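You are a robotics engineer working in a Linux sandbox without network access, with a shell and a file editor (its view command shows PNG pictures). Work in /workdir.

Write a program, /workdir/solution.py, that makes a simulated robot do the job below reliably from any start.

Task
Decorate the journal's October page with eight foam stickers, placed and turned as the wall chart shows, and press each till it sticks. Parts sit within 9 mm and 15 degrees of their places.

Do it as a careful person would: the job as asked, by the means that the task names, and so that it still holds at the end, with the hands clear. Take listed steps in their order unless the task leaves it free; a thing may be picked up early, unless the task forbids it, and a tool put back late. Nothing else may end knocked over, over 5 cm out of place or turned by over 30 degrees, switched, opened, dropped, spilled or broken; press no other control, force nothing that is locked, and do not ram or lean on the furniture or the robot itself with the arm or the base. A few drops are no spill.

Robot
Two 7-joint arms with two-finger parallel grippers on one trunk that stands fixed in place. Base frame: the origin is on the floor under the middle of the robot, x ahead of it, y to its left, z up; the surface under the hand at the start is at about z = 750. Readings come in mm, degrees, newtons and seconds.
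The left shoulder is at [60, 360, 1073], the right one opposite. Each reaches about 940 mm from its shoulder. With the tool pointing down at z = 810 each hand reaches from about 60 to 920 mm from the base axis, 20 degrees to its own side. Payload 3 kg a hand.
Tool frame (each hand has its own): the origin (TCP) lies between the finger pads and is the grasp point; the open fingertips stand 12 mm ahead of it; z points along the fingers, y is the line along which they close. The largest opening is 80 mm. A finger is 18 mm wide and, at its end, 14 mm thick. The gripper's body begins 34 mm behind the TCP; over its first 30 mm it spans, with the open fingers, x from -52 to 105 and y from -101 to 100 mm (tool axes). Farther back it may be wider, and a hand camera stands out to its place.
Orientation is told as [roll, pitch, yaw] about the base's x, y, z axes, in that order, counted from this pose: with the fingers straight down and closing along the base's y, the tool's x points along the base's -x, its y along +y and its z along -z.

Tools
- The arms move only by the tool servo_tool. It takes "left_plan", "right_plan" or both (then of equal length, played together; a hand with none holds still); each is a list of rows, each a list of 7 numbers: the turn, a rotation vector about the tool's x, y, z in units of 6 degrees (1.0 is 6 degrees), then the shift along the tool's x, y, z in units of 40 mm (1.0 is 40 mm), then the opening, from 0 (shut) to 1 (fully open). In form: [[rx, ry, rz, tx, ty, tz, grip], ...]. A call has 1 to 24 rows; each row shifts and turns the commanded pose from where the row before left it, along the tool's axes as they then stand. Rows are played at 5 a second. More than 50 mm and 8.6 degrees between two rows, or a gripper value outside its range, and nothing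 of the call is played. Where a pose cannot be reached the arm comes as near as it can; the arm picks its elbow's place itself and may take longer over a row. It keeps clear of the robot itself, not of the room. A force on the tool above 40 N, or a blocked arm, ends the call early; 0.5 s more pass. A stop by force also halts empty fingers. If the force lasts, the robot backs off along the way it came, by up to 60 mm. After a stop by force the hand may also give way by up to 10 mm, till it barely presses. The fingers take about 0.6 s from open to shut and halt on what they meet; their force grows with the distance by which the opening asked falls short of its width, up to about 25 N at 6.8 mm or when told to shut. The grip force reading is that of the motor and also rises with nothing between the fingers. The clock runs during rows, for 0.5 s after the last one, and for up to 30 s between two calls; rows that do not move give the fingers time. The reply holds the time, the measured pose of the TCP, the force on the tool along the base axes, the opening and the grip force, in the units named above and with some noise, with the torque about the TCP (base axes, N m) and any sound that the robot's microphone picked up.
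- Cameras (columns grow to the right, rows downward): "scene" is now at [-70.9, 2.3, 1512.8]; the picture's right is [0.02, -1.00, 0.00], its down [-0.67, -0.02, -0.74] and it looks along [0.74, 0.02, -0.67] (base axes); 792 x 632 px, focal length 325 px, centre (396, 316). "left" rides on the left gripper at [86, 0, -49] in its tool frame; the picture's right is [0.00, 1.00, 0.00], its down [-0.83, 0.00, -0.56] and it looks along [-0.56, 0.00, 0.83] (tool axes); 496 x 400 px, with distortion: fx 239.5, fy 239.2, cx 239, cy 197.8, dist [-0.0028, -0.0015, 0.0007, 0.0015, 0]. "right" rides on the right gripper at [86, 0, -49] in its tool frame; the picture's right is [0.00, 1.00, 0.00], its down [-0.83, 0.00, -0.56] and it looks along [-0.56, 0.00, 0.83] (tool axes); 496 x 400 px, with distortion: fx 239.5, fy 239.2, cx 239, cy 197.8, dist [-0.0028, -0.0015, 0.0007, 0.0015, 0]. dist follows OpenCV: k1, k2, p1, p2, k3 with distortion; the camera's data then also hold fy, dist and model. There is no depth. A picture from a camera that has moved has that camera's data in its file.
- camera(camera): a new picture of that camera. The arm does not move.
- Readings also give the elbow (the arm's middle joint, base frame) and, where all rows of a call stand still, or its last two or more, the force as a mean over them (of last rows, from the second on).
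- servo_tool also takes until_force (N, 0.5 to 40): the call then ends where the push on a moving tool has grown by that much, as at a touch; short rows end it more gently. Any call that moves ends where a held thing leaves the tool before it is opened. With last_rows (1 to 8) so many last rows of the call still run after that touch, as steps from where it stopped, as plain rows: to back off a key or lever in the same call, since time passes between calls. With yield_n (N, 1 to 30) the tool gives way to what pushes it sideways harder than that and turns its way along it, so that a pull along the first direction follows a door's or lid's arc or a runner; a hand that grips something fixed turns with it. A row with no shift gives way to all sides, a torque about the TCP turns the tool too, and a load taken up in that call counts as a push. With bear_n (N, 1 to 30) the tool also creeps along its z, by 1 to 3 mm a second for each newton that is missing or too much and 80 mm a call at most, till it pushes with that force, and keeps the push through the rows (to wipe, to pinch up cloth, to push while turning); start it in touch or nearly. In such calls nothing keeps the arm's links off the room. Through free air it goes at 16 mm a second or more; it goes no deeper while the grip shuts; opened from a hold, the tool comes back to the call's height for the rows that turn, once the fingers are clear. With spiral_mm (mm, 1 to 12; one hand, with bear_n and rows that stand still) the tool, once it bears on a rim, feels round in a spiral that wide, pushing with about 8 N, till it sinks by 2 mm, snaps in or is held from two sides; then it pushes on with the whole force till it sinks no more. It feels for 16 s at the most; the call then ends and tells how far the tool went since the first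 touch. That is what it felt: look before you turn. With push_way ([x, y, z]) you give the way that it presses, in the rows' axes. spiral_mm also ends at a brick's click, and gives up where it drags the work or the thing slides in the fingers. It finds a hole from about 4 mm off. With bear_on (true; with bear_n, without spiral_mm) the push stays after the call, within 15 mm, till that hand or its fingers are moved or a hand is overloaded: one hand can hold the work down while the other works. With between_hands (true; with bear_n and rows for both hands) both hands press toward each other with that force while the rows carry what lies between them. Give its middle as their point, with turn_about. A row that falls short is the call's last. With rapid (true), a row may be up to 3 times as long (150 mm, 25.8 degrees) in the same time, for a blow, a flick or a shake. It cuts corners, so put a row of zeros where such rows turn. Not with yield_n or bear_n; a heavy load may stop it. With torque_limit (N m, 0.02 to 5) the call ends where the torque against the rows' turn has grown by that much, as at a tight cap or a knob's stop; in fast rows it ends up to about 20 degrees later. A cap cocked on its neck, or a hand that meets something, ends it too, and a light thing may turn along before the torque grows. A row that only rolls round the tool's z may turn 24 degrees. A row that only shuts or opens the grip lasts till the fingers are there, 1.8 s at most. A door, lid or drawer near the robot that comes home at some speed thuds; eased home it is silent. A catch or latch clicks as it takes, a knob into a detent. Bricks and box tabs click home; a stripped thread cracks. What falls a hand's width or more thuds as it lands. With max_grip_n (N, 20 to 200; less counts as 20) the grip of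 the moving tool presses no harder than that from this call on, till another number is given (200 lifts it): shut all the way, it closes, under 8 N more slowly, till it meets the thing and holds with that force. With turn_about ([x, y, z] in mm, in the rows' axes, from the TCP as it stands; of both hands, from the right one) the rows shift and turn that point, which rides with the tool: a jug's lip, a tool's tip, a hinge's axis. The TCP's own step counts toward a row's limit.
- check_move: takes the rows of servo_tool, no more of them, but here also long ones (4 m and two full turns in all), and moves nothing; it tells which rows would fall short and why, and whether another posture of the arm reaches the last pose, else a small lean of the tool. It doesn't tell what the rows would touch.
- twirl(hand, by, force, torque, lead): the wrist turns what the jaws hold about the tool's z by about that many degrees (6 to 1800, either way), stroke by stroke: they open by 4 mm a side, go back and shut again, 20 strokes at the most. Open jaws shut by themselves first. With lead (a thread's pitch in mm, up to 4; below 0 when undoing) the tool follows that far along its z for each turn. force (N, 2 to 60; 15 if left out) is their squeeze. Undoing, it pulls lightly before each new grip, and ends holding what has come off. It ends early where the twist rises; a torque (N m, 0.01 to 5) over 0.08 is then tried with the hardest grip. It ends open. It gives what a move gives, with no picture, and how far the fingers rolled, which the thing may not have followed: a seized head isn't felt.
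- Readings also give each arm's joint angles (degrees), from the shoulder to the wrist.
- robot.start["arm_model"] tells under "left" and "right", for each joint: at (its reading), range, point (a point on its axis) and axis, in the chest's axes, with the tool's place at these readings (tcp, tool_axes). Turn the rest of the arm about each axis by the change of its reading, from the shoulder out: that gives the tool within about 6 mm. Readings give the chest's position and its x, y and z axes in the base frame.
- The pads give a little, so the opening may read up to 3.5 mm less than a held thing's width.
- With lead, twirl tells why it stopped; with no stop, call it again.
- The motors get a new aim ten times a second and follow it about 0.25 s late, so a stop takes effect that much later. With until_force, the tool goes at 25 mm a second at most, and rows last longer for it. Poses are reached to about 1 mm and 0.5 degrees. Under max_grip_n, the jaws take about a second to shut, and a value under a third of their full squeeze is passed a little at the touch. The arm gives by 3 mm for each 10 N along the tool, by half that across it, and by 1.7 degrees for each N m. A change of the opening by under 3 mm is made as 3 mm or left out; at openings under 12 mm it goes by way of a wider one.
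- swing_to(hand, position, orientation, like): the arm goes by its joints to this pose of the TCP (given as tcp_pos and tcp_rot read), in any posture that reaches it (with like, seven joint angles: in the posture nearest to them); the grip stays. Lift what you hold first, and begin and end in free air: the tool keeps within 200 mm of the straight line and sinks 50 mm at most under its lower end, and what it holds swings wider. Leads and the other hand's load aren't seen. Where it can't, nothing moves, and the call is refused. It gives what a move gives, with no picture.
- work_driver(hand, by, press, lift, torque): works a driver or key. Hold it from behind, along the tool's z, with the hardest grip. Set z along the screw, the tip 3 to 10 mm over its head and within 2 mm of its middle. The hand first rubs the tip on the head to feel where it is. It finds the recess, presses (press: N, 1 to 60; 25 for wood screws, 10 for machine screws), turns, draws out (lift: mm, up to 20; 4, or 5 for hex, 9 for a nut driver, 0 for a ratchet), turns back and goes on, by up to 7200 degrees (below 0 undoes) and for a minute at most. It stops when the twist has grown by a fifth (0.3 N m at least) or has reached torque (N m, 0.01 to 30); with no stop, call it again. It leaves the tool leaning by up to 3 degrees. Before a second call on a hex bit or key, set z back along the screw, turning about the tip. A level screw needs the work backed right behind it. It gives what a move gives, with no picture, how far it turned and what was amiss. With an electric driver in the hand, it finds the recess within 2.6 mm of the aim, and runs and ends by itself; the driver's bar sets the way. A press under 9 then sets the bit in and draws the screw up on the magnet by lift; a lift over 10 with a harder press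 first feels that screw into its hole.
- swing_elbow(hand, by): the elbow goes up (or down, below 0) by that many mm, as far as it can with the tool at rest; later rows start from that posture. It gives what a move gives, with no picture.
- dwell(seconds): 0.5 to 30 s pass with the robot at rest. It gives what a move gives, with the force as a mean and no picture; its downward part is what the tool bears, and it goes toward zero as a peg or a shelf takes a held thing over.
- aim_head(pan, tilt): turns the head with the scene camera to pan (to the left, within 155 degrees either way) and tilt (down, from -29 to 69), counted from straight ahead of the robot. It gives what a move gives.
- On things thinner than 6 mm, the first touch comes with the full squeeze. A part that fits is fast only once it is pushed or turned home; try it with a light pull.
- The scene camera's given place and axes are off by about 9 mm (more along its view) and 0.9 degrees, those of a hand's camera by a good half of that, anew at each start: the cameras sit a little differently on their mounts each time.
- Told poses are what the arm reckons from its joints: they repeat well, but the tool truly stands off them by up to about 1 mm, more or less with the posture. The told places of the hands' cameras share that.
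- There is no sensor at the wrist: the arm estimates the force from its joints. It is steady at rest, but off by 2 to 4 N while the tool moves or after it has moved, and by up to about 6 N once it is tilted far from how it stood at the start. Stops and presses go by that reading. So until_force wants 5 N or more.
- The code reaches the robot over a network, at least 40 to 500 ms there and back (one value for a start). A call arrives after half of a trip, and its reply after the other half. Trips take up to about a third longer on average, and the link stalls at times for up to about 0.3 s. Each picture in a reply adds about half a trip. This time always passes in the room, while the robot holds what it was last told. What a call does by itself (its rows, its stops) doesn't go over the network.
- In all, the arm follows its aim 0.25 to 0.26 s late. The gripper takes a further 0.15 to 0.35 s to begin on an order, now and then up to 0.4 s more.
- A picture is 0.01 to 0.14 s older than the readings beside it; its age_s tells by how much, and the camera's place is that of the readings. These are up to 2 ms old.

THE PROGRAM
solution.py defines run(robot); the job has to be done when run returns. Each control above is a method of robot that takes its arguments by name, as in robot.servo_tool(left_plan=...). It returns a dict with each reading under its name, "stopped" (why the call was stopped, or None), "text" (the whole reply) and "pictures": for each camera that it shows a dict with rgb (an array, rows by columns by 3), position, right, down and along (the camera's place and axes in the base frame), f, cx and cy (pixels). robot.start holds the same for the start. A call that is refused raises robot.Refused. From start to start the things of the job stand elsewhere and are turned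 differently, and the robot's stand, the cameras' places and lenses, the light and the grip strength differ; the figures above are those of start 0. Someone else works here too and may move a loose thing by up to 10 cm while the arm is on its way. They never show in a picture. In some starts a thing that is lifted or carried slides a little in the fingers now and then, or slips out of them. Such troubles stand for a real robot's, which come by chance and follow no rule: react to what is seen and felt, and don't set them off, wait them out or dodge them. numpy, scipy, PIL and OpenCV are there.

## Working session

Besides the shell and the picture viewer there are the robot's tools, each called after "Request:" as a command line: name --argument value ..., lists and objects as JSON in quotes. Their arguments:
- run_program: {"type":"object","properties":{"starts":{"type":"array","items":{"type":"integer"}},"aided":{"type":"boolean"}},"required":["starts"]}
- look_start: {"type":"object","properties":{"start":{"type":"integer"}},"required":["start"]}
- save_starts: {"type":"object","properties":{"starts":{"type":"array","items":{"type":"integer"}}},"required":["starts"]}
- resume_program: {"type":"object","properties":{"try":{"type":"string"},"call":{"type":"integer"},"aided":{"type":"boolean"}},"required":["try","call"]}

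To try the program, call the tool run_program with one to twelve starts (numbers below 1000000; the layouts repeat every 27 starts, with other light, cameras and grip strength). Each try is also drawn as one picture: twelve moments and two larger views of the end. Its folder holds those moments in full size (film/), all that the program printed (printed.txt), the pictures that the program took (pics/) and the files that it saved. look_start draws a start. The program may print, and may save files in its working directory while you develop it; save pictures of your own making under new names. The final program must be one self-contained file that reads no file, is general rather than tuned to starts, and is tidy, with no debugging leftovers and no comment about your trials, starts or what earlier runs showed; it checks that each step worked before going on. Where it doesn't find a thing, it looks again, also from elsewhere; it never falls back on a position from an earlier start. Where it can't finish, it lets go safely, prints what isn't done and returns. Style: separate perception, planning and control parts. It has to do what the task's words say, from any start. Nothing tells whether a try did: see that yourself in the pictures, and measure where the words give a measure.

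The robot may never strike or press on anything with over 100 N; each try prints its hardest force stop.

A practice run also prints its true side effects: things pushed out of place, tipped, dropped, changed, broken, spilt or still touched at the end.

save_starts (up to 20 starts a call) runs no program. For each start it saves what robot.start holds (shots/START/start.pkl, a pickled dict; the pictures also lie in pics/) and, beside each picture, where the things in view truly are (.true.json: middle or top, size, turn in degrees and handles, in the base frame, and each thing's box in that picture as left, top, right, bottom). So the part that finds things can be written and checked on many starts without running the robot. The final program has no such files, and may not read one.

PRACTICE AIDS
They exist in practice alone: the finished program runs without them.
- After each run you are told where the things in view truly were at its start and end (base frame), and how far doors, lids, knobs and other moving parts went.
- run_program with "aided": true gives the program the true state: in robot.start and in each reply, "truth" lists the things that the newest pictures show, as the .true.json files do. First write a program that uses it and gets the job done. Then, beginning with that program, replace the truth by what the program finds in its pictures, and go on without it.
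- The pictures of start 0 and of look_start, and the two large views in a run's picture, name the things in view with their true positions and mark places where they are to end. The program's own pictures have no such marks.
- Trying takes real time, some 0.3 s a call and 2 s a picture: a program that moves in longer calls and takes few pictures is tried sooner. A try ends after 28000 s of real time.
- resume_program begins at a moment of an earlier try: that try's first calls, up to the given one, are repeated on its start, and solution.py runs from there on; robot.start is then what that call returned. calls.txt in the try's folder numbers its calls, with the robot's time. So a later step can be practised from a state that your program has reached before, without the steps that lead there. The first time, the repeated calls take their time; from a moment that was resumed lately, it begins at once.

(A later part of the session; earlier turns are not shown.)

```bash
cd /workdir; sed -n 318,414p parts/p8*
```

```text
        """Measure the page's place; returns a view of the whole page."""
        for point in places_to_look(self.desk.page.xy):
            view = self.overview(point, PAGE_Z, 240.0)
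            if view and self.note_page(view):
                if np.linalg.norm(self.desk.page.xy - point) < 25:
                    return view
                return self.see_page()
        raise Failure("the October page wasn't found")

    def note_rack(self, view, rack):
        """Look for the untouched stickers on a rack at this place, and follow it if they show."""
        homes = self.desk.rack.homes
        found = {sticker: sticker.pattern.search(view, rack.carrying(home), 20, 30)
                 for sticker, home in homes.items()}
        seen = {sticker: sighting.place for sticker, sighting in found.items() if sighting}
        if len(seen) > len(homes) / 2:
            self.desk.rack_moved(seen)

    def locate(self, sticker):
        """Measure a sticker's place, and that of the page or rack that it lies on."""
        desk = self.desk
        if desk.on_page(desk.places[sticker], margin=10.0):
            view = self.see_page()
        else:
            view = self.overview(desk.places[sticker].xy, desk.places[sticker].z, 220.0)
            if view:
                self.note_rack(view, desk.rack.place)
        seen = None
        if view and sticker not in self.lost:
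            seen = sticker.pattern.search(view, desk.places[sticker], 10, 30)
        if seen:
            desk.places[sticker] = seen.place
        else:
            self.find_again(sticker)
        return desk.places[sticker]

    def find_again(self, sticker):
        """Find a lost sticker; if it moved along with the rack, follow the rack too."""
        desk = self.desk
        self.lost.add(sticker)
        place, view, near_views = self.hunt(sticker)
        self.lost.discard(sticker)
        home = desk.rack.homes.get(sticker)
        if home and place.z > RAIL_Z and place.lean < LEAST_LEAN:
            self.note_rack(view, place.carrying(Place(0, 0, 0, 0).relative_to(home)))
        desk.places[sticker] = desk.settled(sticker, place)
        desk.note_litter(near_views, place.xy, 80.0)
        if home and not within(place.offset_from(desk.rack.place.carrying(home)), (4.0, 8.0)):
            del desk.rack.homes[sticker]

    def hunt(self, sticker):
        """Look for a sticker along its last way and all around; returns its place and views."""
        desk, last = self.desk, self.desk.places[sticker].xy
        if self.vain_hunts[sticker] >= MOST_VAIN_HUNTS:
            raise Impasse("it wasn't found")
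        likely = [*self.ways.get(sticker, []), last, desk.rack.place.xy, desk.page.xy]
        visited = []
        for point in chain(likely, places_to_look(last)):
            # The sticker sheets beyond the journal show the same pictures.
            if desk.beyond_spine(point) or any(
                    np.linalg.norm(point - other) < 80 for other in visited):
                continue
            visited.append(point)
            view = self.overview(point, PAGE_Z, 260.0 - 30.0 * self.vain_hunts[sticker], frames=2)
            if view is None:
                continue
            planes = [Place(*point, z + THICKNESS, 0.0) for z in desk.grounds(point, 120.0)]
            if np.linalg.norm(point - desk.rack.place.xy) < 130:
                planes += desk.rack.slopes()
            for side in (sticker.face, sticker.back):
                for rough in side.pattern.likely_places(view, planes, 120):
                    # The print on the facing page has outlines like those of the blank backs.
                    doubtful = side is sticker.back and desk.beyond_spine(rough.xy)
                    if doubtful and not self.vain_hunts[sticker]:
                        continue
                    place, near_views = self.confirm(side.pattern, rough)
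                    if place:
                        sticker.up = side
                        return place, view, near_views
        self.vain_hunts[sticker] += 1
        raise Impasse("it wasn't found")

    def confirm(self, pattern, rough):
        """A sticker's place, height and lean, None if it isn't there; and the near views of it."""
        first = self.overview(rough.xy, np.clip(rough.z, TABLE_Z, RAIL_Z), 180.0, frames=2)
        if not (first and pattern.search(first, rough, 30, 30, leniency=0.1)):
            return None, []
        arm = self.arms[self.working]
        poses = arm.pose + np.outer([40.0, -40.0], np.r_[heading(arm.pose[3] + 90.0), 0, 0, 0])
        self.go(arm, poses[pose_costs(arm.hand, poses, self.desk.obstacles).argmin()])
        faces = np.add(self.desk.grounds(rough.xy, 30.0), THICKNESS)
        views = [first, arm.look(frames=2)]
        return pattern.place_in_space(views, rough, faces), views

    def last_look(self, arm, sticker, limits):
        """From just above a sticker, measure its place once more."""
        expected, hover = self.desk.places[sticker], arm.pose
```

Request:
run_program --starts '[4012,4013,4014,4015,4016,4017,4018,4019,4020,4021,4022,4023]'

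```text
start 4012: the program ran to its end; ended at 2615 s after 1443 calls; force stops 0; side effects: none; picture: runs/039_start4012/film.png
truly, at the start (base frame, mm): foam ice cream sticker middle [821.0, -43.0, 780.0], turned -93.0 degrees; foam donut sticker middle [696.0, 19.0, 780.0], turned -93.0 degrees; foam ice lolly sticker middle [756.0, 16.0, 780.0], turned -93.0 degrees; foam macaron sticker middle [824.0, 13.0, 780.0], turned -93.0 degrees; foam cupcake sticker middle [690.0, -93.0, 780.0], turned -93.0 degrees; foam cheesecake sticker middle [753.0, -40.0, 780.0], turned -93.0 degrees; foam chocolate cake sticker middle [750.0, -96.0, 780.0], turned -93.0 degrees; foam strawberry sticker middle [693.0, -37.0, 780.0], turned -93.0 degrees; grey fineliner cap middle [704.0, 197.0, 879.0], turned 170.0 degrees; pink highlighter cap middle [675.0, 185.0, 866.0], turned 77.0 degrees; magenta gel pen cap middle [658.0, 153.0, 885.0], turned 67.0 degrees; black fineliner cap middle [669.0, 129.0, 879.0], turned 64.0 degrees; mint highlighter cap middle [728.0, 175.0, 866.0], turned 119.0 degrees; tracker page fold middle [606.0, 367.0, 764.0], turned to 0.0 degrees (shut 0.0, open 60.0); tracker page middle [606.0, 355.0, 761.0], turned to -0.3 degrees (shut 0.0, open 124.0); tracker page fold middle [606.0, 391.0, 766.0], turned to -0.6 degrees (shut 0.0, open 60.0)
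truly, at the end (base frame, mm): foam ice cream sticker middle [679.0, 318.0, 759.0], turned -79.0 degrees; foam donut sticker middle [688.0, 272.0, 759.0], turned -84.0 degrees; foam ice lolly sticker middle [448.0, 193.0, 764.0], turned 137.0 degrees; foam macaron sticker middle [613.0, 230.0, 759.0], turned -91.0 degrees; foam cupcake sticker middle [529.0, 324.0, 759.0], turned -69.0 degrees; foam chocolate cake sticker middle [532.0, 233.0, 759.0], turned -110.0 degrees; foam strawberry sticker middle [576.0, 329.0, 759.0], turned -89.0 degrees; cheesecake sticker middle [557.0, 568.0, 762.0], turned -94.0 degrees; sticker pack end flap middle [535.0, 566.0, 764.0], turned to -0.0 degrees (shut 0.0, open 178.0); cupcake sticker middle [558.0, 598.0, 762.0], turned -94.0 degrees; donut sticker middle [606.0, 591.0, 759.0], turned -94.0 degrees; macaron sticker middle [562.0, 529.0, 761.0], turned -91.0 degrees; clear sticker sheet middle [618.0, 560.0, 758.0], turned -94.0 degrees; sticker book cover middle [570.0, 545.0, 757.0], turned to -0.0 degrees (shut 0.0, open 175.0); ice cream sticker middle [617.0, 536.0, 758.0], turned -94.0 degrees; sticker pack middle [633.0, 559.0, 757.0], turned -94.0 degrees
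truly, parts that move: tracker page fold turns from 0 (shut) to 60 (open) degrees: 0 at the start, 0 to 0.1 on the way, 0.1 at the end; tracker page turns from 0 (shut) to 124 (open) degrees: -0.3 at the start, -1.3 to -0.3 on the way, -1.3 at the end; tracker page fold turns from 0 (shut) to 60 (open) degrees: -0.6 at the start, -0.7 to -0.6 on the way, -0.7 at the end; sticker sheet fold turns from 0 (shut) to 70 (open) degrees: 0 at the start, 0 to 0 on the way, 0 at the end; sticker pack end flap turns from 0 (shut) to 178 (open) degrees: -0 at the start, -0 to -0 on the way, -0 at the end; sticker sheet fold turns from 0 (shut) to 70 (open) degrees: -0 at the start, -0 to -0 on the way, -0 at the end; sticker book cover turns from 0 (shut) to 175 (open) degrees: -0 at the start, -0 to -0 on the way, -0 at the end; thermal printer design dial turns from -45 (shut) to 45 (open) degrees: -0 at the start, -0 to -0 on the way, -0 at the end
Done: the sticker for 28 mm from the page's left and 30 mm from its top, off by 0.7 mm and 0 degrees.
Done: the sticker for 77 mm from the page's left and 24 mm from its top, off by 0.9 mm and 6 degrees.
Not done: the sticker for 120 mm from the page's left and 33 mm from its top: it wasn't found.
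Done: the sticker for 119 mm from the page's left and 99 mm from its top, off by 1.1 mm and 1 degrees.
Done: the sticker for 19 mm from the page's left and 135 mm from its top, off by 0.8 mm and 1 degrees.
Done: the sticker for 23 mm from the page's left and 183 mm from its top, off by 0.3 mm and 0 degrees.
Not done: the sticker for 68 mm from the page's left and 185 mm from its top: it couldn't be brought to its place.
Done: the sticker for 117 mm from the page's left and 180 mm from its top, off by 0.6 mm and 1 degrees.

start 4013: the program ran to its end; ended at 1191 s after 552 calls; force stops 0; side effects: none; picture: runs/039_start4013/film.png
truly, at the start (base frame, mm): foam ice cream sticker middle [824.0, -183.0, 780.0], turned -91.0 degrees; foam donut sticker middle [696.0, -125.0, 780.0], turned -91.0 degrees; foam ice lolly sticker middle [756.0, -126.0, 780.0], turned -91.0 degrees; foam macaron sticker middle [824.0, -127.0, 780.0], turned -91.0 degrees; foam cupcake sticker middle [695.0, -237.0, 780.0], turned -91.0 degrees; foam cheesecake sticker middle [756.0, -182.0, 780.0], turned -91.0 degrees; foam chocolate cake sticker middle [755.0, -238.0, 780.0], turned -91.0 degrees; foam strawberry sticker middle [696.0, -181.0, 780.0], turned -91.0 degrees; grey fineliner cap middle [704.0, 47.0, 879.0], turned 170.0 degrees; magenta gel pen cap middle [658.0, 3.0, 885.0], turned 67.0 degrees; pink highlighter cap middle [675.0, 35.0, 866.0], turned 77.0 degrees; thermal printer design dial middle [629.0, -352.0, 807.0], turned to -0.0 degrees (shut -45.0, open 45.0); print key middle [627.0, -380.0, 802.0], slid to -0.0 (shut 0.0, open 2.0); black fineliner cap middle [669.0, -21.0, 879.0], turned 64.0 degrees; thermal printer power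 switch middle [625.0, -399.0, 805.0], slid to 0.0 (shut 0.0, open 10.0); mint highlighter cap middle [728.0, 25.0, 866.0], turned 119.0 degrees
truly, at the end (base frame, mm): foam ice cream sticker middle [680.0, 169.0, 759.0], turned -79.0 degrees; foam donut sticker middle [691.0, 123.0, 759.0], turned -95.0 degrees; foam ice lolly sticker middle [683.0, 81.0, 759.0], turned -112.0 degrees; foam macaron sticker middle [615.0, 80.0, 759.0], turned -88.0 degrees; foam cupcake sticker middle [531.0, 175.0, 759.0], turned -72.0 degrees; foam cheesecake sticker middle [526.0, 131.0, 759.0], turned -87.0 degrees; foam chocolate cake sticker middle [533.0, 84.0, 759.0], turned -111.0 degrees; foam strawberry sticker middle [577.0, 181.0, 759.0], turned -90.0 degrees; star sticker sheet middle [600.0, 590.0, 750.0], turned -97.0 degrees; washi tape roll middle [535.0, 518.0, 757.0], turned -20.0 degrees; thermal printer power switch middle [625.0, -399.0, 805.0], slid to 0.0 (shut 0.0, open 10.0); cupcake sticker middle [558.0, 448.0, 762.0], turned -94.0 degrees; donut sticker middle [606.0, 441.0, 759.0], turned -94.0 degrees; print key middle [627.0, -380.0, 802.0], slid to -0.0 (shut 0.0, open 2.0); washi tape roll middle [715.0, 585.0, 757.0], turned -90.0 degrees; cheesecake sticker middle [557.0, 418.0, 762.0], turned -94.0 degrees
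truly, parts that move: thermal printer design dial turns from -45 (shut) to 45 (open) degrees: -0 at the start, -0 to -0 on the way, -0 at the end; print key slides from 0 (shut) to 2 (open) mm: -0 at the start, -0 to -0 on the way, -0 at the end; thermal printer power switch slides from 0 (shut) to 10 (open) mm: 0 at the start, 0 to 0 on the way, 0 at the end; thermal printer lid turns from 0 (shut) to 105 (open) degrees: -0 at the start, -0 to -0 on the way, -0 at the end; tracker page fold turns from 0 (shut) to 60 (open) degrees: -0.6 at the start, -0.7 to -0.6 on the way, -0.7 at the end; tracker page fold turns from 0 (shut) to 60 (open) degrees: 0 at the start, 0 to 0 on the way, 0 at the end; tracker page fold turns from 0 (shut) to 60 (open) degrees: 0 at the start, 0 to 0.3 on the way, 0.3 at the end; october page turns from 0 (shut) to 178 (open) degrees: -0 at the start, -0 to -0 on the way, -0 at the end
Done: the sticker for 28 mm from the page's left and 30 mm from its top, off by 0.5 mm and 1 degrees.
Done: the sticker for 77 mm from the page's left and 24 mm from its top, off by 1.7 mm and 5 degrees.
Done: the sticker for 120 mm from the page's left and 33 mm from its top, off by 2.1 mm and 3 degrees.
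Done: the sticker for 119 mm from the page's left and 99 mm from its top, off by 0.7 mm and 1 degrees.
Done: the sticker for 19 mm from the page's left and 135 mm from its top, off by 1.1 mm and 1 degrees.
Done: the sticker for 23 mm from the page's left and 183 mm from its top, off by 0.2 mm and 3 degrees.
Done: the sticker for 68 mm from the page's left and 185 mm from its top, off by 1.8 mm and 2 degrees.
Done: the sticker for 117 mm from the page's left and 180 mm from its top, off by 1.0 mm and 1 degrees.

start 4014: the program ran to its end; ended at 859 s after 447 calls; force stops 0; side effects: none; picture: runs/039_start4014/film.png
truly, at the start (base frame, mm): foam ice cream sticker middle [865.0, -82.0, 780.0], turned -86.0 degrees; foam donut sticker middle [732.0, -36.0, 780.0], turned -86.0 degrees; foam ice lolly sticker middle [792.0, -32.0, 780.0], turned -86.0 degrees; foam macaron sticker middle [860.0, -26.0, 780.0], turned -86.0 degrees; foam cupcake sticker middle [741.0, -148.0, 780.0], turned -86.0 degrees; foam cheesecake sticker middle [797.0, -87.0, 780.0], turned -86.0 degrees; foam chocolate cake sticker middle [801.0, -143.0, 780.0], turned -86.0 degrees; foam strawberry sticker middle [737.0, -92.0, 780.0], turned -86.0 degrees; grey fineliner cap middle [704.0, 147.0, 879.0], turned 170.0 degrees; magenta gel pen cap middle [658.0, 103.0, 885.0], turned 67.0 degrees; pink highlighter cap middle [675.0, 135.0, 866.0], turned 77.0 degrees; black fineliner cap middle [669.0, 79.0, 879.0], turned 64.0 degrees; mint highlighter cap middle [728.0, 125.0, 866.0], turned 119.0 degrees; blue fineliner cap middle [693.0, 68.0, 879.0], turned 82.0 degrees; lilac highlighter cap middle [724.0, 85.0, 866.0], turned 78.0 degrees; magenta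 gel pen middle [668.0, 104.0, 827.0], turned 67.0 degrees
truly, at the end (base frame, mm): foam ice cream sticker middle [679.0, 270.0, 759.0], turned -80.0 degrees; foam donut sticker middle [687.0, 222.0, 759.0], turned -94.0 degrees; foam ice lolly sticker middle [680.0, 183.0, 759.0], turned -108.0 degrees; foam macaron sticker middle [614.0, 181.0, 759.0], turned -90.0 degrees; foam cupcake sticker middle [530.0, 276.0, 759.0], turned -69.0 degrees; foam cheesecake sticker middle [524.0, 232.0, 759.0], turned -89.0 degrees; foam chocolate cake sticker middle [532.0, 184.0, 759.0], turned -112.0 degrees; foam strawberry sticker middle [576.0, 280.0, 759.0], turned -90.0 degrees; cupcake sticker middle [558.0, 548.0, 762.0], turned -94.0 degrees; donut sticker middle [606.0, 541.0, 759.0], turned -94.0 degrees; cheesecake sticker middle [557.0, 518.0, 762.0], turned -94.0 degrees; sticker sheet fold middle [572.0, 513.0, 761.0], turned to 0.0 degrees (shut 0.0, open 70.0); sticker sheet fold middle [541.0, 515.0, 762.0], turned to -0.0 degrees (shut 0.0, open 70.0); clear sticker sheet middle [618.0, 510.0, 758.0], turned -94.0 degrees; washi tape roll middle [535.0, 618.0, 757.0], turned -20.0 degrees; chocolate cake sticker middle [646.0, 540.0, 757.0], turned -94.0 degrees
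truly, parts that move: thermal printer design dial turns from -45 (shut) to 45 (open) degrees: -0 at the start, -0 to -0 on the way, -0 at the end; print key slides from 0 (shut) to 2 (open) mm: -0 at the start, -0 to -0 on the way, -0 at the end; thermal printer power switch slides from 0 (shut) to 10 (open) mm: 0 at the start, 0 to 0 on the way, 0 at the end; sticker pack end flap turns from 0 (shut) to 178 (open) degrees: -0 at the start, -0 to -0 on the way, -0 at the end; sticker sheet fold turns from 0 (shut) to 70 (open) degrees: -0 at the start, -0 to -0 on the way, 0 at the end; sticker sheet fold turns from 0 (shut) to 70 (open) degrees: 0 at the start, 0 to 0 on the way, 0 at the end; sticker sheet fold turns from 0 (shut) to 70 (open) degrees: -0 at the start, -0 to -0 on the way, -0 at the end; october page turns from 0 (shut) to 178 (open) degrees: -0 at the start, -0 to -0 on the way, -0 at the end
Done: the sticker for 28 mm from the page's left and 30 mm from its top, off by 0.8 mm and 0 degrees.
Done: the sticker for 77 mm from the page's left and 24 mm from its top, off by 1.4 mm and 4 degrees.
Done: the sticker for 120 mm from the page's left and 33 mm from its top, off by 0.8 mm and 1 degrees.
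Done: the sticker for 119 mm from the page's left and 99 mm from its top, off by 0.4 mm and 0 degrees.
Done: the sticker for 19 mm from the page's left and 136 mm from its top, off by 1.0 mm and 0 degrees.
Done: the sticker for 23 mm from the page's left and 183 mm from its top, off by 0.6 mm and 0 degrees.
Done: the sticker for 68 mm from the page's left and 185 mm from its top, off by 3.5 mm and 4 degrees.
Done: the sticker for 117 mm from the page's left and 180 mm from its top, off by 0.6 mm and 2 degrees.

start 4015: the program ran to its end; ended at 1132 s after 493 calls; force stops 0; side effects: none; picture: runs/039_start4015/film.png
truly, at the start (base frame, mm): foam ice cream sticker middle [835.0, -146.0, 780.0], turned -105.0 degrees; foam donut sticker middle [725.0, -59.0, 780.0], turned -105.0 degrees; foam ice lolly sticker middle [783.0, -74.0, 780.0], turned -105.0 degrees; foam macaron sticker middle [849.0, -92.0, 780.0], turned -105.0 degrees; foam cupcake sticker middle [696.0, -167.0, 780.0], turned -105.0 degrees; foam cheesecake sticker middle [769.0, -128.0, 780.0], turned -105.0 degrees; foam chocolate cake sticker middle [754.0, -182.0, 780.0], turned -105.0 degrees; foam strawberry sticker middle [711.0, -113.0, 780.0], turned -105.0 degrees; thermal printer design dial middle [629.0, -302.0, 807.0], turned to -0.0 degrees (shut -45.0, open 45.0); magenta gel pen cap middle [658.0, 53.0, 885.0], turned 67.0 degrees; striped planet sticker middle [521.0, 279.0, 766.0], turned -90.0 degrees; thermal printer power switch middle [625.0, -349.0, 805.0], slid to 0.0 (shut 0.0, open 10.0); pink highlighter cap middle [675.0, 85.0, 866.0], turned 77.0 degrees; print key middle [627.0, -330.0, 802.0], slid to -0.0 (shut 0.0, open 2.0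); slim teal star sticker middle [540.0, 293.0, 766.0], turned -90.0 degrees; coral sunburst sticker middle [519.0, 305.0, 766.0], turned -90.0 degrees
truly, at the end (base frame, mm): foam ice cream sticker middle [679.0, 219.0, 759.0], turned -80.0 degrees; foam donut sticker middle [689.0, 175.0, 759.0], turned -92.0 degrees; foam ice lolly sticker middle [679.0, 131.0, 759.0], turned -113.0 degrees; foam macaron sticker middle [614.0, 130.0, 759.0], turned -87.0 degrees; foam cupcake sticker middle [529.0, 224.0, 759.0], turned -69.0 degrees; foam cheesecake sticker middle [524.0, 181.0, 759.0], turned -89.0 degrees; foam chocolate cake sticker middle [529.0, 132.0, 759.0], turned -111.0 degrees; foam strawberry sticker middle [575.0, 230.0, 759.0], turned -90.0 degrees; washi tape roll middle [535.0, 568.0, 757.0], turned -20.0 degrees; cupcake sticker middle [558.0, 498.0, 762.0], turned -94.0 degrees; donut sticker middle [606.0, 491.0, 759.0], turned -94.0 degrees; cheesecake sticker middle [557.0, 468.0, 762.0], turned -94.0 degrees; star sticker sheet middle [600.0, 640.0, 750.0], turned -97.0 degrees; chocolate cake sticker middle [646.0, 490.0, 757.0], turned -94.0 degrees; sticker pack middle [633.0, 459.0, 757.0], turned -94.0 degrees; sticker book cover middle [570.0, 445.0, 757.0], turned to -0.0 degrees (shut 0.0, open 175.0)
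truly, parts that move: thermal printer design dial turns from -45 (shut) to 45 (open) degrees: -0 at the start, -0 to -0 on the way, -0 at the end; thermal printer power switch slides from 0 (shut) to 10 (open) mm: 0 at the start, 0 to 0 on the way, 0 at the end; print key slides from 0 (shut) to 2 (open) mm: -0 at the start, -0 to -0 on the way, -0 at the end; thermal printer lid turns from 0 (shut) to 105 (open) degrees: -0 at the start, -0 to -0 on the way, -0 at the end; sticker sheet fold turns from 0 (shut) to 70 (open) degrees: 0 at the start, 0 to 0 on the way, 0 at the end; sticker pack end flap turns from 0 (shut) to 178 (open) degrees: -0 at the start, -0 to -0 on the way, -0 at the end; sticker sheet fold turns from 0 (shut) to 70 (open) degrees: -0 at the start, -0 to -0 on the way, -0 at the end; october page turns from 0 (shut) to 178 (open) degrees: -0 at the start, -0 to -0 on the way, -0 at the end
Done: the sticker for 28 mm from the page's left and 30 mm from its top, off by 0.9 mm and 0 degrees.
Done: the sticker for 77 mm from the page's left and 24 mm from its top, off by 2.6 mm and 2 degrees.
Done: the sticker for 120 mm from the page's left and 33 mm from its top, off by 1.1 mm and 3 degrees.
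Done: the sticker for 119 mm from the page's left and 99 mm from its top, off by 1.5 mm and 2 degrees.
Done: the sticker for 19 mm from the page's left and 136 mm from its top, off by 0.7 mm and 1 degrees.
Done: the sticker for 23 mm from the page's left and 183 mm from its top, off by 0.5 mm and 0 degrees.
Done: the sticker for 68 mm from the page's left and 185 mm from its top, off by 1.1 mm and 1 degrees.
Done: the sticker for 117 mm from the page's left and 180 mm from its top, off by 3.3 mm and 0 degrees.

start 4016: the program ran to its end; ended at 2503 s after 1577 calls; force stops 0; side effects: none; picture: runs/039_start4016/film.png
truly, at the start (base frame, mm): foam ice cream sticker middle [851.0, -64.0, 780.0], turned -76.0 degrees; foam donut sticker middle [713.0, -40.0, 780.0], turned -76.0 degrees; foam ice lolly sticker middle [771.0, -26.0, 780.0], turned -76.0 degrees; foam macaron sticker middle [837.0, -10.0, 780.0], turned -76.0 degrees; foam cupcake sticker middle [739.0, -149.0, 780.0], turned -76.0 degrees; foam cheesecake sticker middle [784.0, -80.0, 780.0], turned -76.0 degrees; foam chocolate cake sticker middle [798.0, -134.0, 780.0], turned -76.0 degrees; foam strawberry sticker middle [726.0, -94.0, 780.0], turned -76.0 degrees; magenta gel pen cap middle [658.0, 103.0, 885.0], turned 67.0 degrees; grey fineliner cap middle [704.0, 147.0, 879.0], turned 170.0 degrees; pink highlighter cap middle [675.0, 135.0, 866.0], turned 77.0 degrees; black fineliner cap middle [669.0, 79.0, 879.0], turned 64.0 degrees; blue fineliner cap middle [693.0, 68.0, 879.0], turned 82.0 degrees; mint highlighter cap middle [728.0, 125.0, 866.0], turned 119.0 degrees; lilac highlighter cap middle [724.0, 85.0, 866.0], turned 78.0 degrees; magenta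 gel pen middle [668.0, 104.0, 827.0], turned 67.0 degrees
truly, at the end (base frame, mm): foam ice cream sticker middle [680.0, 269.0, 759.0], turned -79.0 degrees; foam donut sticker middle [690.0, 226.0, 759.0], turned -92.0 degrees; foam ice lolly sticker middle [683.0, 183.0, 759.0], turned -112.0 degrees; foam macaron sticker middle [616.0, 181.0, 759.0], turned -89.0 degrees; foam cupcake sticker middle [530.0, 274.0, 759.0], turned -69.0 degrees; foam cheesecake sticker middle [394.0, 112.0, 761.0], turned -176.0 degrees; foam chocolate cake sticker middle [533.0, 183.0, 759.0], turned -112.0 degrees; foam strawberry sticker middle [577.0, 280.0, 759.0], turned -90.0 degrees; cupcake sticker middle [558.0, 548.0, 762.0], turned -94.0 degrees; donut sticker middle [606.0, 541.0, 759.0], turned -94.0 degrees; cheesecake sticker middle [557.0, 518.0, 762.0], turned -94.0 degrees; clear sticker sheet middle [618.0, 510.0, 758.0], turned -94.0 degrees; washi tape roll middle [535.0, 618.0, 757.0], turned -20.0 degrees; chocolate cake sticker middle [646.0, 541.0, 757.0], turned -94.0 degrees; sticker pack middle [633.0, 510.0, 757.0], turned -94.0 degrees; sticker book cover middle [570.0, 495.0, 757.0], turned to -0.0 degrees (shut 0.0, open 175.0)
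truly, parts that move: sticker sheet fold turns from 0 (shut) to 70 (open) degrees: 0 at the start, 0 to 0 on the way, 0 at the end; sticker pack end flap turns from 0 (shut) to 178 (open) degrees: -0 at the start, -0 to -0 on the way, -0 at the end; sticker sheet fold turns from 0 (shut) to 70 (open) degrees: -0 at the start, -0 to -0 on the way, -0 at the end; thermal printer power switch slides from 0 (shut) to 10 (open) mm: 0 at the start, 0 to 0 on the way, 0 at the end; sticker sheet fold turns from 0 (shut) to 70 (open) degrees: 0 at the start, 0 to 0 on the way, -0 at the end; thermal printer design dial turns from -45 (shut) to 45 (open) degrees: -0 at the start, -0 to -0 on the way, -0 at the end; october page turns from 0 (shut) to 178 (open) degrees: -0 at the start, -0 to -0 on the way, -0 at the end; tracker page turns from 0 (shut) to 124 (open) degrees: -0.3 at the start, -1.4 to -0.3 on the way, -1.4 at the end
Done: the sticker for 28 mm from the page's left and 30 mm from its top, off by 0.5 mm and 0 degrees.
Done: the sticker for 77 mm from the page's left and 24 mm from its top, off by 2.1 mm and 2 degrees.
Done: the sticker for 120 mm from the page's left and 33 mm from its top, off by 0.9 mm and 3 degrees.
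Done: the sticker for 119 mm from the page's left and 99 mm from its top, off by 0.9 mm and 0 degrees.
Done: the sticker for 19 mm from the page's left and 136 mm from its top, off by 0.9 mm and 0 degrees.
Done: the sticker for 23 mm from the page's left and 183 mm from its top, off by 1.2 mm and 0 degrees.
Not done: the sticker for 68 mm from the page's left and 185 mm from its top: it wasn't found.
Done: the sticker for 117 mm from the page's left and 180 mm from its top, off by 0.5 mm and 2 degrees.

start 4017: the program ran to its end; ended at 1203 s after 581 calls; force stops 0; side effects: none; picture: runs/039_start4017/film.png
truly, at the start (base frame, mm): foam ice cream sticker middle [823.0, -8.0, 780.0], turned -87.0 degrees; foam donut sticker middle [691.0, 41.0, 780.0], turned -87.0 degrees; foam ice lolly sticker middle [751.0, 45.0, 780.0], turned -87.0 degrees; foam macaron sticker middle [819.0, 48.0, 780.0], turned -87.0 degrees; foam cupcake sticker middle [697.0, -71.0, 780.0], turned -87.0 degrees; foam cheesecake sticker middle [754.0, -11.0, 780.0], turned -87.0 degrees; foam chocolate cake sticker middle [757.0, -67.0, 780.0], turned -87.0 degrees; foam strawberry sticker middle [694.0, -15.0, 780.0], turned -87.0 degrees; grey fineliner cap middle [704.0, 197.0, 879.0], turned 170.0 degrees; pink highlighter cap middle [675.0, 185.0, 866.0], turned 77.0 degrees; magenta gel pen cap middle [658.0, 153.0, 885.0], turned 67.0 degrees; thermal printer design dial middle [629.0, -202.0, 807.0], turned to -0.0 degrees (shut -45.0, open 45.0); mint highlighter cap middle [728.0, 175.0, 866.0], turned 119.0 degrees; thermal printer power switch middle [625.0, -249.0, 805.0], slid to 0.0 (shut 0.0, open 10.0); print key middle [627.0,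 -230.0, 802.0], slid to -0.0 (shut 0.0, open 2.0); black fineliner cap middle [669.0, 129.0, 879.0], turned 64.0 degrees
truly, at the end (base frame, mm): foam ice cream sticker middle [680.0, 320.0, 759.0], turned -80.0 degrees; foam donut sticker middle [689.0, 274.0, 759.0], turned -84.0 degrees; foam ice lolly sticker middle [683.0, 232.0, 759.0], turned -113.0 degrees; foam macaron sticker middle [617.0, 230.0, 759.0], turned -88.0 degrees; foam cupcake sticker middle [530.0, 324.0, 759.0], turned -69.0 degrees; foam cheesecake sticker middle [527.0, 278.0, 759.0], turned -90.0 degrees; foam chocolate cake sticker middle [533.0, 235.0, 759.0], turned -110.0 degrees; foam strawberry sticker middle [577.0, 330.0, 759.0], turned -89.0 degrees; donut sticker middle [606.0, 591.0, 759.0], turned -94.0 degrees; macaron sticker middle [563.0, 529.0, 761.0], turned -91.0 degrees; sticker book cover middle [570.0, 545.0, 757.0], turned to -0.0 degrees (shut 0.0, open 175.0); ice cream sticker middle [617.0, 536.0, 758.0], turned -94.0 degrees; sticker pack middle [633.0, 559.0, 757.0], turned -94.0 degrees; sticker book middle [570.0, 545.0, 753.0], turned -93.0 degrees; tracker page fold middle [607.0, 472.0, 758.0], turned to 0.9 degrees (shut 0.0, open 60.0); gold tassel middle [503.0, 545.0, 751.0], turned -70.0 degrees
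truly, parts that move: thermal printer design dial turns from -45 (shut) to 45 (open) degrees: -0 at the start, -0 to -0 on the way, -0 at the end; thermal printer power switch slides from 0 (shut) to 10 (open) mm: 0 at the start, 0 to 0 on the way, 0 at the end; print key slides from 0 (shut) to 2 (open) mm: -0 at the start, -0 to -0 on the way, -0 at the end; thermal printer lid turns from 0 (shut) to 105 (open) degrees: -0 at the start, -0 to -0 on the way, -0 at the end; sticker sheet fold turns from 0 (shut) to 70 (open) degrees: 0 at the start, 0 to 0 on the way, 0 at the end; sticker pack end flap turns from 0 (shut) to 178 (open) degrees: -0 at the start, -0 to -0 on the way, -0 at the end; sticker sheet fold turns from 0 (shut) to 70 (open) degrees: 0 at the start, 0 to 0 on the way, 0 at the end; sticker sheet fold turns from 0 (shut) to 70 (open) degrees: -0 at the start, -0 to -0 on the way, -0 at the end
Done: the sticker for 28 mm from the page's left and 30 mm from its top, off by 1.0 mm and 0 degrees.
Done: the sticker for 77 mm from the page's left and 24 mm from its top, off by 0.7 mm and 6 degrees.
Done: the sticker for 120 mm from the page's left and 33 mm from its top, off by 1.8 mm and 4 degrees.
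Done: the sticker for 119 mm from the page's left and 99 mm from its top, off by 2.6 mm and 1 degrees.
Done: the sticker for 19 mm from the page's left and 135 mm from its top, off by 1.0 mm and 1 degrees.
Done: the sticker for 23 mm from the page's left and 183 mm from its top, off by 0.9 mm and 0 degrees.
Done: the sticker for 68 mm from the page's left and 185 mm from its top, off by 2.2 mm and 3 degrees.
Done: the sticker for 117 mm from the page's left and 180 mm from its top, off by 1.6 mm and 0 degrees.

start 4018: the program ran to its end; ended at 873 s after 464 calls; force stops 0; side effects: none; picture: runs/039_start4018/film.png
truly, at the start (base frame, mm): foam ice cream sticker middle [833.0, -121.0, 780.0], turned -89.0 degrees; foam donut sticker middle [703.0, -68.0, 780.0], turned -89.0 degrees; foam ice lolly sticker middle [763.0, -67.0, 780.0], turned -89.0 degrees; foam macaron sticker middle [831.0, -65.0, 780.0], turned -89.0 degrees; foam cupcake sticker middle [706.0, -180.0, 780.0], turned -89.0 degrees; foam cheesecake sticker middle [764.0, -123.0, 780.0], turned -89.0 degrees; foam chocolate cake sticker middle [766.0, -179.0, 780.0], turned -89.0 degrees; foam strawberry sticker middle [704.0, -124.0, 780.0], turned -89.0 degrees; magenta gel pen cap middle [658.0, 53.0, 885.0], turned 67.0 degrees; pink highlighter cap middle [675.0, 85.0, 866.0], turned 77.0 degrees; black fineliner cap middle [669.0, 29.0, 879.0], turned 64.0 degrees; grey fineliner cap middle [704.0, 97.0, 879.0], turned 170.0 degrees; blue fineliner cap middle [693.0, 18.0, 879.0], turned 82.0 degrees; mint highlighter cap middle [728.0, 75.0, 866.0], turned 119.0 degrees; thermal printer design dial middle [629.0, -302.0, 807.0], turned to -0.0 degrees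 (shut -45.0, open 45.0); lilac highlighter cap middle [724.0, 35.0, 866.0], turned 78.0 degrees
truly, at the end (base frame, mm): foam ice cream sticker middle [679.0, 220.0, 759.0], turned -80.0 degrees; foam donut sticker middle [690.0, 173.0, 759.0], turned -87.0 degrees; foam ice lolly sticker middle [681.0, 131.0, 759.0], turned -114.0 degrees; foam macaron sticker middle [615.0, 130.0, 759.0], turned -84.0 degrees; foam cupcake sticker middle [530.0, 227.0, 759.0], turned -73.0 degrees; foam cheesecake sticker middle [524.0, 182.0, 759.0], turned -88.0 degrees; foam chocolate cake sticker middle [532.0, 134.0, 759.0], turned -110.0 degrees; foam strawberry sticker middle [577.0, 232.0, 759.0], turned -90.0 degrees; washi tape roll middle [535.0, 568.0, 757.0], turned -20.0 degrees; cupcake sticker middle [558.0, 498.0, 762.0], turned -94.0 degrees; donut sticker middle [606.0, 491.0, 759.0], turned -94.0 degrees; cheesecake sticker middle [557.0, 468.0, 762.0], turned -94.0 degrees; star sticker sheet middle [600.0, 640.0, 750.0], turned -97.0 degrees; clear sticker sheet middle [618.0, 460.0, 758.0], turned -94.0 degrees; sticker pack middle [633.0, 459.0, 757.0], turned -94.0 degrees; sticker book cover middle [570.0, 445.0, 757.0], turned to -0.0 degrees (shut 0.0, open 175.0)
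truly, parts that move: thermal printer design dial turns from -45 (shut) to 45 (open) degrees: -0 at the start, -0 to -0 on the way, -0 at the end; sticker pack end flap turns from 0 (shut) to 178 (open) degrees: -0 at the start, -0 to -0 on the way, -0 at the end; sticker sheet fold turns from 0 (shut) to 70 (open) degrees: 0 at the start, 0 to 0 on the way, 0 at the end; sticker sheet fold turns from 0 (shut) to 70 (open) degrees: 0 at the start, 0 to 0 on the way, 0 at the end; sticker sheet fold turns from 0 (shut) to 70 (open) degrees: -0 at the start, -0 to -0 on the way, -0 at the end; thermal printer power switch slides from 0 (shut) to 10 (open) mm: 0 at the start, 0 to 0 on the way, 0 at the end; print key slides from 0 (shut) to 2 (open) mm: -0 at the start, -0 to -0 on the way, -0 at the end; thermal printer lid turns from 0 (shut) to 105 (open) degrees: -0 at the start, -0 to -0 on the way, -0 at the end
Done: the sticker for 28 mm from the page's left and 30 mm from its top, off by 0.9 mm and 0 degrees.
Done: the sticker for 77 mm from the page's left and 24 mm from its top, off by 1.6 mm and 3 degrees.
Done: the sticker for 120 mm from the page's left and 33 mm from its top, off by 1.5 mm and 5 degrees.
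Done: the sticker for 119 mm from the page's left and 99 mm from its top, off by 1.7 mm and 6 degrees.
Done: the sticker for 19 mm from the page's left and 135 mm from its top, off by 1.5 mm and 0 degrees.
Done: the sticker for 23 mm from the page's left and 183 mm from its top, off by 2.3 mm and 4 degrees.
Done: the sticker for 68 mm from the page's left and 185 mm from its top, off by 3.7 mm and 2 degrees.
Done: the sticker for 117 mm from the page's left and 180 mm from its top, off by 1.7 mm and 0 degrees.

start 4019: the program ran to its end; ended at 937 s after 494 calls; force stops 0; side effects: none; picture: runs/039_start4019/film.png
truly, at the start (base frame, mm): foam ice cream sticker middle [819.0, -108.0, 780.0], turned -90.0 degrees; foam donut sticker middle [690.0, -52.0, 780.0], turned -90.0 degrees; foam ice lolly sticker middle [750.0, -52.0, 780.0], turned -90.0 degrees; foam macaron sticker middle [818.0, -52.0, 780.0], turned -90.0 degrees; foam cupcake sticker middle [691.0, -164.0, 780.0], turned -90.0 degrees; foam cheesecake sticker middle [751.0, -108.0, 780.0], turned -90.0 degrees; foam chocolate cake sticker middle [751.0, -164.0, 780.0], turned -90.0 degrees; foam strawberry sticker middle [691.0, -108.0, 780.0], turned -90.0 degrees; magenta gel pen cap middle [658.0, 103.0, 885.0], turned 67.0 degrees; black fineliner cap middle [669.0, 79.0, 879.0], turned 64.0 degrees; pink highlighter cap middle [675.0, 135.0, 866.0], turned 77.0 degrees; grey fineliner cap middle [704.0, 147.0, 879.0], turned 170.0 degrees; blue fineliner cap middle [693.0, 68.0, 879.0], turned 82.0 degrees; mint highlighter cap middle [728.0, 125.0, 866.0], turned 119.0 degrees; lilac highlighter cap middle [724.0, 85.0, 866.0], turned 78.0 degrees;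 magenta gel pen middle [668.0, 104.0, 827.0], turned 67.0 degrees
truly, at the end (base frame, mm): foam ice cream sticker middle [679.0, 270.0, 759.0], turned -80.0 degrees; foam donut sticker middle [689.0, 224.0, 759.0], turned -96.0 degrees; foam ice lolly sticker middle [681.0, 184.0, 759.0], turned -109.0 degrees; foam macaron sticker middle [612.0, 181.0, 759.0], turned -93.0 degrees; foam cupcake sticker middle [530.0, 276.0, 759.0], turned -70.0 degrees; foam cheesecake sticker middle [526.0, 232.0, 759.0], turned -89.0 degrees; foam chocolate cake sticker middle [531.0, 185.0, 759.0], turned -110.0 degrees; foam strawberry sticker middle [577.0, 279.0, 759.0], turned -90.0 degrees; cupcake sticker middle [558.0, 548.0, 762.0], turned -94.0 degrees; donut sticker middle [606.0, 541.0, 759.0], turned -94.0 degrees; cheesecake sticker middle [557.0, 518.0, 762.0], turned -94.0 degrees; sticker sheet fold middle [572.0, 513.0, 761.0], turned to 0.0 degrees (shut 0.0, open 70.0); sticker pack end flap middle [535.0, 516.0, 764.0], turned to -0.0 degrees (shut 0.0, open 178.0); clear sticker sheet middle [618.0, 510.0, 758.0], turned -94.0 degrees; washi tape roll middle [535.0, 618.0, 757.0], turned -20.0 degrees; chocolate cake sticker middle [646.0, 541.0, 757.0], turned -94.0 degrees
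truly, parts that move: thermal printer design dial turns from -45 (shut) to 45 (open) degrees: -0 at the start, -0 to -0 on the way, -0 at the end; thermal printer power switch slides from 0 (shut) to 10 (open) mm: 0 at the start, 0 to 0 on the way, 0 at the end; print key slides from 0 (shut) to 2 (open) mm: -0 at the start, -0 to -0 on the way, -0 at the end; thermal printer lid turns from 0 (shut) to 105 (open) degrees: -0 at the start, -0 to -0 on the way, -0 at the end; sticker sheet fold turns from 0 (shut) to 70 (open) degrees: 0 at the start, 0 to 0 on the way, 0 at the end; sticker sheet fold turns from 0 (shut) to 70 (open) degrees: 0 at the start, 0 to 0 on the way, 0 at the end; sticker pack end flap turns from 0 (shut) to 178 (open) degrees: -0 at the start, -0 to -0 on the way, -0 at the end; sticker sheet fold turns from 0 (shut) to 70 (open) degrees: -0 at the start, -0 to -0 on the way, -0 at the end
Done: the sticker for 28 mm from the page's left and 30 mm from its top, off by 1.0 mm and 0 degrees.
Done: the sticker for 77 mm from the page's left and 24 mm from its top, off by 0.9 mm and 6 degrees.
Done: the sticker for 120 mm from the page's left and 33 mm from its top, off by 1.0 mm and 0 degrees.
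Done: the sticker for 119 mm from the page's left and 99 mm from its top, off by 2.1 mm and 3 degrees.
Done: the sticker for 19 mm from the page's left and 135 mm from its top, off by 1.8 mm and 0 degrees.
Done: the sticker for 23 mm from the page's left and 183 mm from its top, off by 0.4 mm and 0 degrees.
Done: the sticker for 68 mm from the page's left and 185 mm from its top, off by 1.5 mm and 0 degrees.
Done: the sticker for 117 mm from the page's left and 180 mm from its top, off by 1.7 mm and 0 degrees.

start 4020: the program ran to its end; ended at 970 s after 518 calls; force stops 0; side effects: none; picture: runs/039_start4020/film.png
truly, at the start (base frame, mm): foam ice cream sticker middle [880.0, -180.0, 780.0], turned -88.0 degrees; foam donut sticker middle [749.0, -130.0, 780.0], turned -88.0 degrees; foam ice lolly sticker middle [809.0, -127.0, 780.0], turned -88.0 degrees; foam macaron sticker middle [877.0, -124.0, 780.0], turned -88.0 degrees; foam cupcake sticker middle [754.0, -241.0, 780.0], turned -88.0 degrees; foam cheesecake sticker middle [811.0, -183.0, 780.0], turned -88.0 degrees; foam chocolate cake sticker middle [814.0, -239.0, 780.0], turned -88.0 degrees; foam strawberry sticker middle [751.0, -186.0, 780.0], turned -88.0 degrees; magenta gel pen cap middle [708.0, 3.0, 885.0], turned 67.0 degrees; pink highlighter cap middle [725.0, 35.0, 866.0], turned 77.0 degrees; black fineliner cap middle [719.0, -21.0, 879.0], turned 64.0 degrees; striped planet sticker middle [571.0, 229.0, 766.0], turned -90.0 degrees; grey fineliner cap middle [754.0, 47.0, 879.0], turned 170.0 degrees; october page middle [655.0, 129.0, 757.0], turned to -0.0 degrees (shut 0.0, open 178.0); blank page middle [655.0, 129.0, 756.0], turned to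 -0.0 degrees (shut 0.0, open 178.0); slim teal star sticker middle [590.0, 242.0, 766.0], turned -90.0 degrees
truly, at the end (base frame, mm): foam ice cream sticker middle [729.0, 168.0, 759.0], turned -80.0 degrees; foam donut sticker middle [739.0, 123.0, 759.0], turned -96.0 degrees; foam ice lolly sticker middle [731.0, 81.0, 759.0], turned -114.0 degrees; foam macaron sticker middle [665.0, 81.0, 759.0], turned -89.0 degrees; foam cupcake sticker middle [581.0, 174.0, 759.0], turned -71.0 degrees; foam cheesecake sticker middle [576.0, 131.0, 759.0], turned -89.0 degrees; foam chocolate cake sticker middle [581.0, 83.0, 759.0], turned -109.0 degrees; foam strawberry sticker middle [627.0, 178.0, 759.0], turned -90.0 degrees; washi tape roll middle [585.0, 518.0, 757.0], turned -20.0 degrees; star sticker sheet middle [650.0, 590.0, 750.0], turned -97.0 degrees; cupcake sticker middle [608.0, 448.0, 762.0], turned -94.0 degrees; thermal printer power switch middle [675.0, -399.0, 805.0], slid to 0.0 (shut 0.0, open 10.0); donut sticker middle [656.0, 441.0, 759.0], turned -94.0 degrees; cheesecake sticker middle [607.0, 418.0, 762.0], turned -94.0 degrees; print key middle [677.0, -380.0, 802.0], slid to -0.0 (shut 0.0, open 2.0); goals card middle [570.0, 715.0, 750.0], turned -85.0 degrees
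truly, parts that move: october page turns from 0 (shut) to 178 (open) degrees: -0 at the start, -0 to -0 on the way, -0 at the end; blank page turns from 0 (shut) to 178 (open) degrees: -0 at the start, -0 to -0 on the way, -0 at the end; sticker pack end flap turns from 0 (shut) to 178 (open) degrees: -0 at the start, -0 to -0 on the way, -0 at the end; sticker sheet fold turns from 0 (shut) to 70 (open) degrees: -0 at the start, -0 to -0 on the way, -0 at the end; sticker sheet fold turns from 0 (shut) to 70 (open) degrees: 0 at the start, 0 to 0 on the way, 0 at the end; thermal printer power switch slides from 0 (shut) to 10 (open) mm: 0 at the start, 0 to 0 on the way, 0 at the end; print key slides from 0 (shut) to 2 (open) mm: -0 at the start, -0 to -0 on the way, -0 at the end; thermal printer design dial turns from -45 (shut) to 45 (open) degrees: -0 at the start, -0 to -0 on the way, -0 at the end
Done: the sticker for 28 mm from the page's left and 30 mm from its top, off by 0.9 mm and 0 degrees.
Done: the sticker for 77 mm from the page's left and 24 mm from its top, off by 0.4 mm and 6 degrees.
Done: the sticker for 120 mm from the page's left and 33 mm from its top, off by 1.5 mm and 4 degrees.
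Done: the sticker for 119 mm from the page's left and 99 mm from its top, off by 0.1 mm and 0 degrees.
Done: the sticker for 19 mm from the page's left and 136 mm from its top, off by 1.9 mm and 0 degrees.
Done: the sticker for 23 mm from the page's left and 183 mm from its top, off by 1.1 mm and 2 degrees.
Done: the sticker for 68 mm from the page's left and 185 mm from its top, off by 1.5 mm and 2 degrees.
Done: the sticker for 117 mm from the page's left and 180 mm from its top, off by 2.1 mm and 2 degrees.

start 4021: the program ran to its end; ended at 1105 s after 535 calls; force stops 0; side effects: none; picture: runs/039_start4021/film.png
truly, at the start (base frame, mm): foam ice cream sticker middle [835.0, -71.0, 780.0], turned -82.0 degrees; foam donut sticker middle [700.0, -33.0, 780.0], turned -82.0 degrees; foam ice lolly sticker middle [759.0, -25.0, 780.0], turned -82.0 degrees; foam macaron sticker middle [826.0, -15.0, 780.0], turned -82.0 degrees; foam cupcake sticker middle [715.0, -144.0, 780.0], turned -82.0 degrees; foam cheesecake sticker middle [767.0, -80.0, 780.0], turned -82.0 degrees; foam chocolate cake sticker middle [775.0, -135.0, 780.0], turned -82.0 degrees; foam strawberry sticker middle [707.0, -88.0, 780.0], turned -82.0 degrees; magenta gel pen cap middle [658.0, 103.0, 885.0], turned 67.0 degrees; thermal printer design dial middle [629.0, -252.0, 807.0], turned to -0.0 degrees (shut -45.0, open 45.0); black fineliner cap middle [669.0, 79.0, 879.0], turned 64.0 degrees; pink highlighter cap middle [675.0, 135.0, 866.0], turned 77.0 degrees; print key middle [627.0, -280.0, 802.0], slid to -0.0 (shut 0.0, open 2.0); thermal printer power switch middle [625.0, -299.0, 805.0], slid to 0.0 (shut 0.0, open 10.0); grey fineliner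 cap middle [704.0, 147.0, 879.0], turned 170.0 degrees; blue fineliner cap middle [693.0, 68.0, 879.0], turned 82.0 degrees
truly, at the end (base frame, mm): foam ice cream sticker middle [679.0, 269.0, 759.0], turned -79.0 degrees; foam donut sticker middle [690.0, 222.0, 759.0], turned -86.0 degrees; foam ice lolly sticker middle [681.0, 183.0, 759.0], turned -109.0 degrees; foam macaron sticker middle [614.0, 181.0, 759.0], turned -90.0 degrees; foam cupcake sticker middle [529.0, 275.0, 759.0], turned -69.0 degrees; foam cheesecake sticker middle [524.0, 232.0, 759.0], turned -89.0 degrees; foam chocolate cake sticker middle [531.0, 183.0, 759.0], turned -109.0 degrees; foam strawberry sticker middle [576.0, 279.0, 759.0], turned -90.0 degrees; cupcake sticker middle [558.0, 548.0, 762.0], turned -94.0 degrees; donut sticker middle [606.0, 541.0, 759.0], turned -94.0 degrees; cheesecake sticker middle [557.0, 518.0, 762.0], turned -94.0 degrees; sticker sheet fold middle [572.0, 513.0, 761.0], turned to 0.0 degrees (shut 0.0, open 70.0); washi tape roll middle [535.0, 618.0, 757.0], turned -20.0 degrees; chocolate cake sticker middle [646.0, 540.0, 757.0], turned -94.0 degrees; sticker pack middle [633.0, 509.0, 757.0], turned -94.0 degrees; sticker book cover middle [570.0, 495.0, 757.0], turned to -0.0 degrees (shut 0.0, open 175.0)
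truly, parts that move: thermal printer design dial turns from -45 (shut) to 45 (open) degrees: -0 at the start, -0 to -0 on the way, -0 at the end; print key slides from 0 (shut) to 2 (open) mm: -0 at the start, -0 to -0 on the way, -0 at the end; thermal printer power switch slides from 0 (shut) to 10 (open) mm: 0 at the start, 0 to 0 on the way, 0 at the end; sticker sheet fold turns from 0 (shut) to 70 (open) degrees: 0 at the start, 0 to 0 on the way, 0 at the end; sticker pack end flap turns from 0 (shut) to 178 (open) degrees: -0 at the start, -0 to -0 on the way, -0 at the end; sticker sheet fold turns from 0 (shut) to 70 (open) degrees: 0 at the start, 0 to 0 on the way, 0 at the end; sticker sheet fold turns from 0 (shut) to 70 (open) degrees: -0 at the start, -0 to -0 on the way, -0 at the end; october page turns from 0 (shut) to 178 (open) degrees: -0 at the start, -0 to -0 on the way, -0 at the end
Done: the sticker for 28 mm from the page's left and 30 mm from its top, off by 0.3 mm and 0 degrees.
Done: the sticker for 77 mm from the page's left and 24 mm from its top, off by 1.7 mm and 4 degrees.
Done: the sticker for 120 mm from the page's left and 33 mm from its top, off by 0.8 mm and 1 degrees.
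Done: the sticker for 119 mm from the page's left and 99 mm from its top, off by 0.7 mm and 0 degrees.
Done: the sticker for 19 mm from the page's left and 135 mm from its top, off by 2.1 mm and 1 degrees.
Done: the sticker for 23 mm from the page's left and 183 mm from its top, off by 1.1 mm and 0 degrees.
Done: the sticker for 68 mm from the page's left and 185 mm from its top, off by 2.5 mm and 0 degrees.
Done: the sticker for 117 mm from the page's left and 180 mm from its top, off by 1.9 mm and 1 degrees.

start 4022: the program ran to its end; ended at 998 s after 482 calls; force stops 0; side effects: none; picture: runs/039_start4022/film.png
truly, at the start (base frame, mm): foam ice cream sticker middle [837.0, -81.0, 780.0], turned -92.0 degrees; foam donut sticker middle [711.0, -20.0, 780.0], turned -92.0 degrees; foam ice lolly sticker middle [771.0, -22.0, 780.0], turned -92.0 degrees; foam macaron sticker middle [839.0, -25.0, 780.0], turned -92.0 degrees; foam cupcake sticker middle [706.0, -132.0, 780.0], turned -92.0 degrees; foam cheesecake sticker middle [768.0, -78.0, 780.0], turned -92.0 degrees; foam chocolate cake sticker middle [766.0, -134.0, 780.0], turned -92.0 degrees; foam strawberry sticker middle [708.0, -76.0, 780.0], turned -92.0 degrees; grey fineliner cap middle [704.0, 147.0, 879.0], turned 170.0 degrees; pink highlighter cap middle [675.0, 135.0, 866.0], turned 77.0 degrees; magenta gel pen cap middle [658.0, 103.0, 885.0], turned 67.0 degrees; tracker page fold middle [606.0, 317.0, 764.0], turned to 0.0 degrees (shut 0.0, open 60.0); tracker page middle [606.0, 305.0, 761.0], turned to -0.3 degrees (shut 0.0, open 124.0); mint highlighter cap middle [728.0, 125.0, 866.0], turned 119.0 degrees; black fineliner cap middle [669.0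, 79.0, 879.0], turned 64.0 degrees; tracker page fold middle [606.0, 341.0, 766.0], turned to -0.6 degrees (shut 0.0, open 60.0)
truly, at the end (base frame, mm): foam ice cream sticker middle [682.0, 270.0, 759.0], turned -80.0 degrees; foam donut sticker middle [691.0, 225.0, 759.0], turned -89.0 degrees; foam ice lolly sticker middle [683.0, 181.0, 759.0], turned -113.0 degrees; foam macaron sticker middle [615.0, 181.0, 759.0], turned -90.0 degrees; foam cupcake sticker middle [531.0, 277.0, 759.0], turned -69.0 degrees; foam cheesecake sticker middle [527.0, 233.0, 759.0], turned -89.0 degrees; foam chocolate cake sticker middle [534.0, 183.0, 759.0], turned -111.0 degrees; foam strawberry sticker middle [579.0, 279.0, 759.0], turned -90.0 degrees; cupcake sticker middle [558.0, 548.0, 762.0], turned -94.0 degrees; donut sticker middle [606.0, 541.0, 759.0], turned -94.0 degrees; washi tape roll middle [535.0, 618.0, 757.0], turned -20.0 degrees; sticker pack middle [633.0, 510.0, 757.0], turned -94.0 degrees; sticker book cover middle [570.0, 495.0, 757.0], turned to -0.0 degrees (shut 0.0, open 175.0); macaron sticker middle [563.0, 479.0, 761.0], turned -91.0 degrees; ice cream sticker middle [617.0, 486.0, 758.0], turned -94.0 degrees; sticker book middle [570.0, 495.0, 753.0], turned -93.0 degrees
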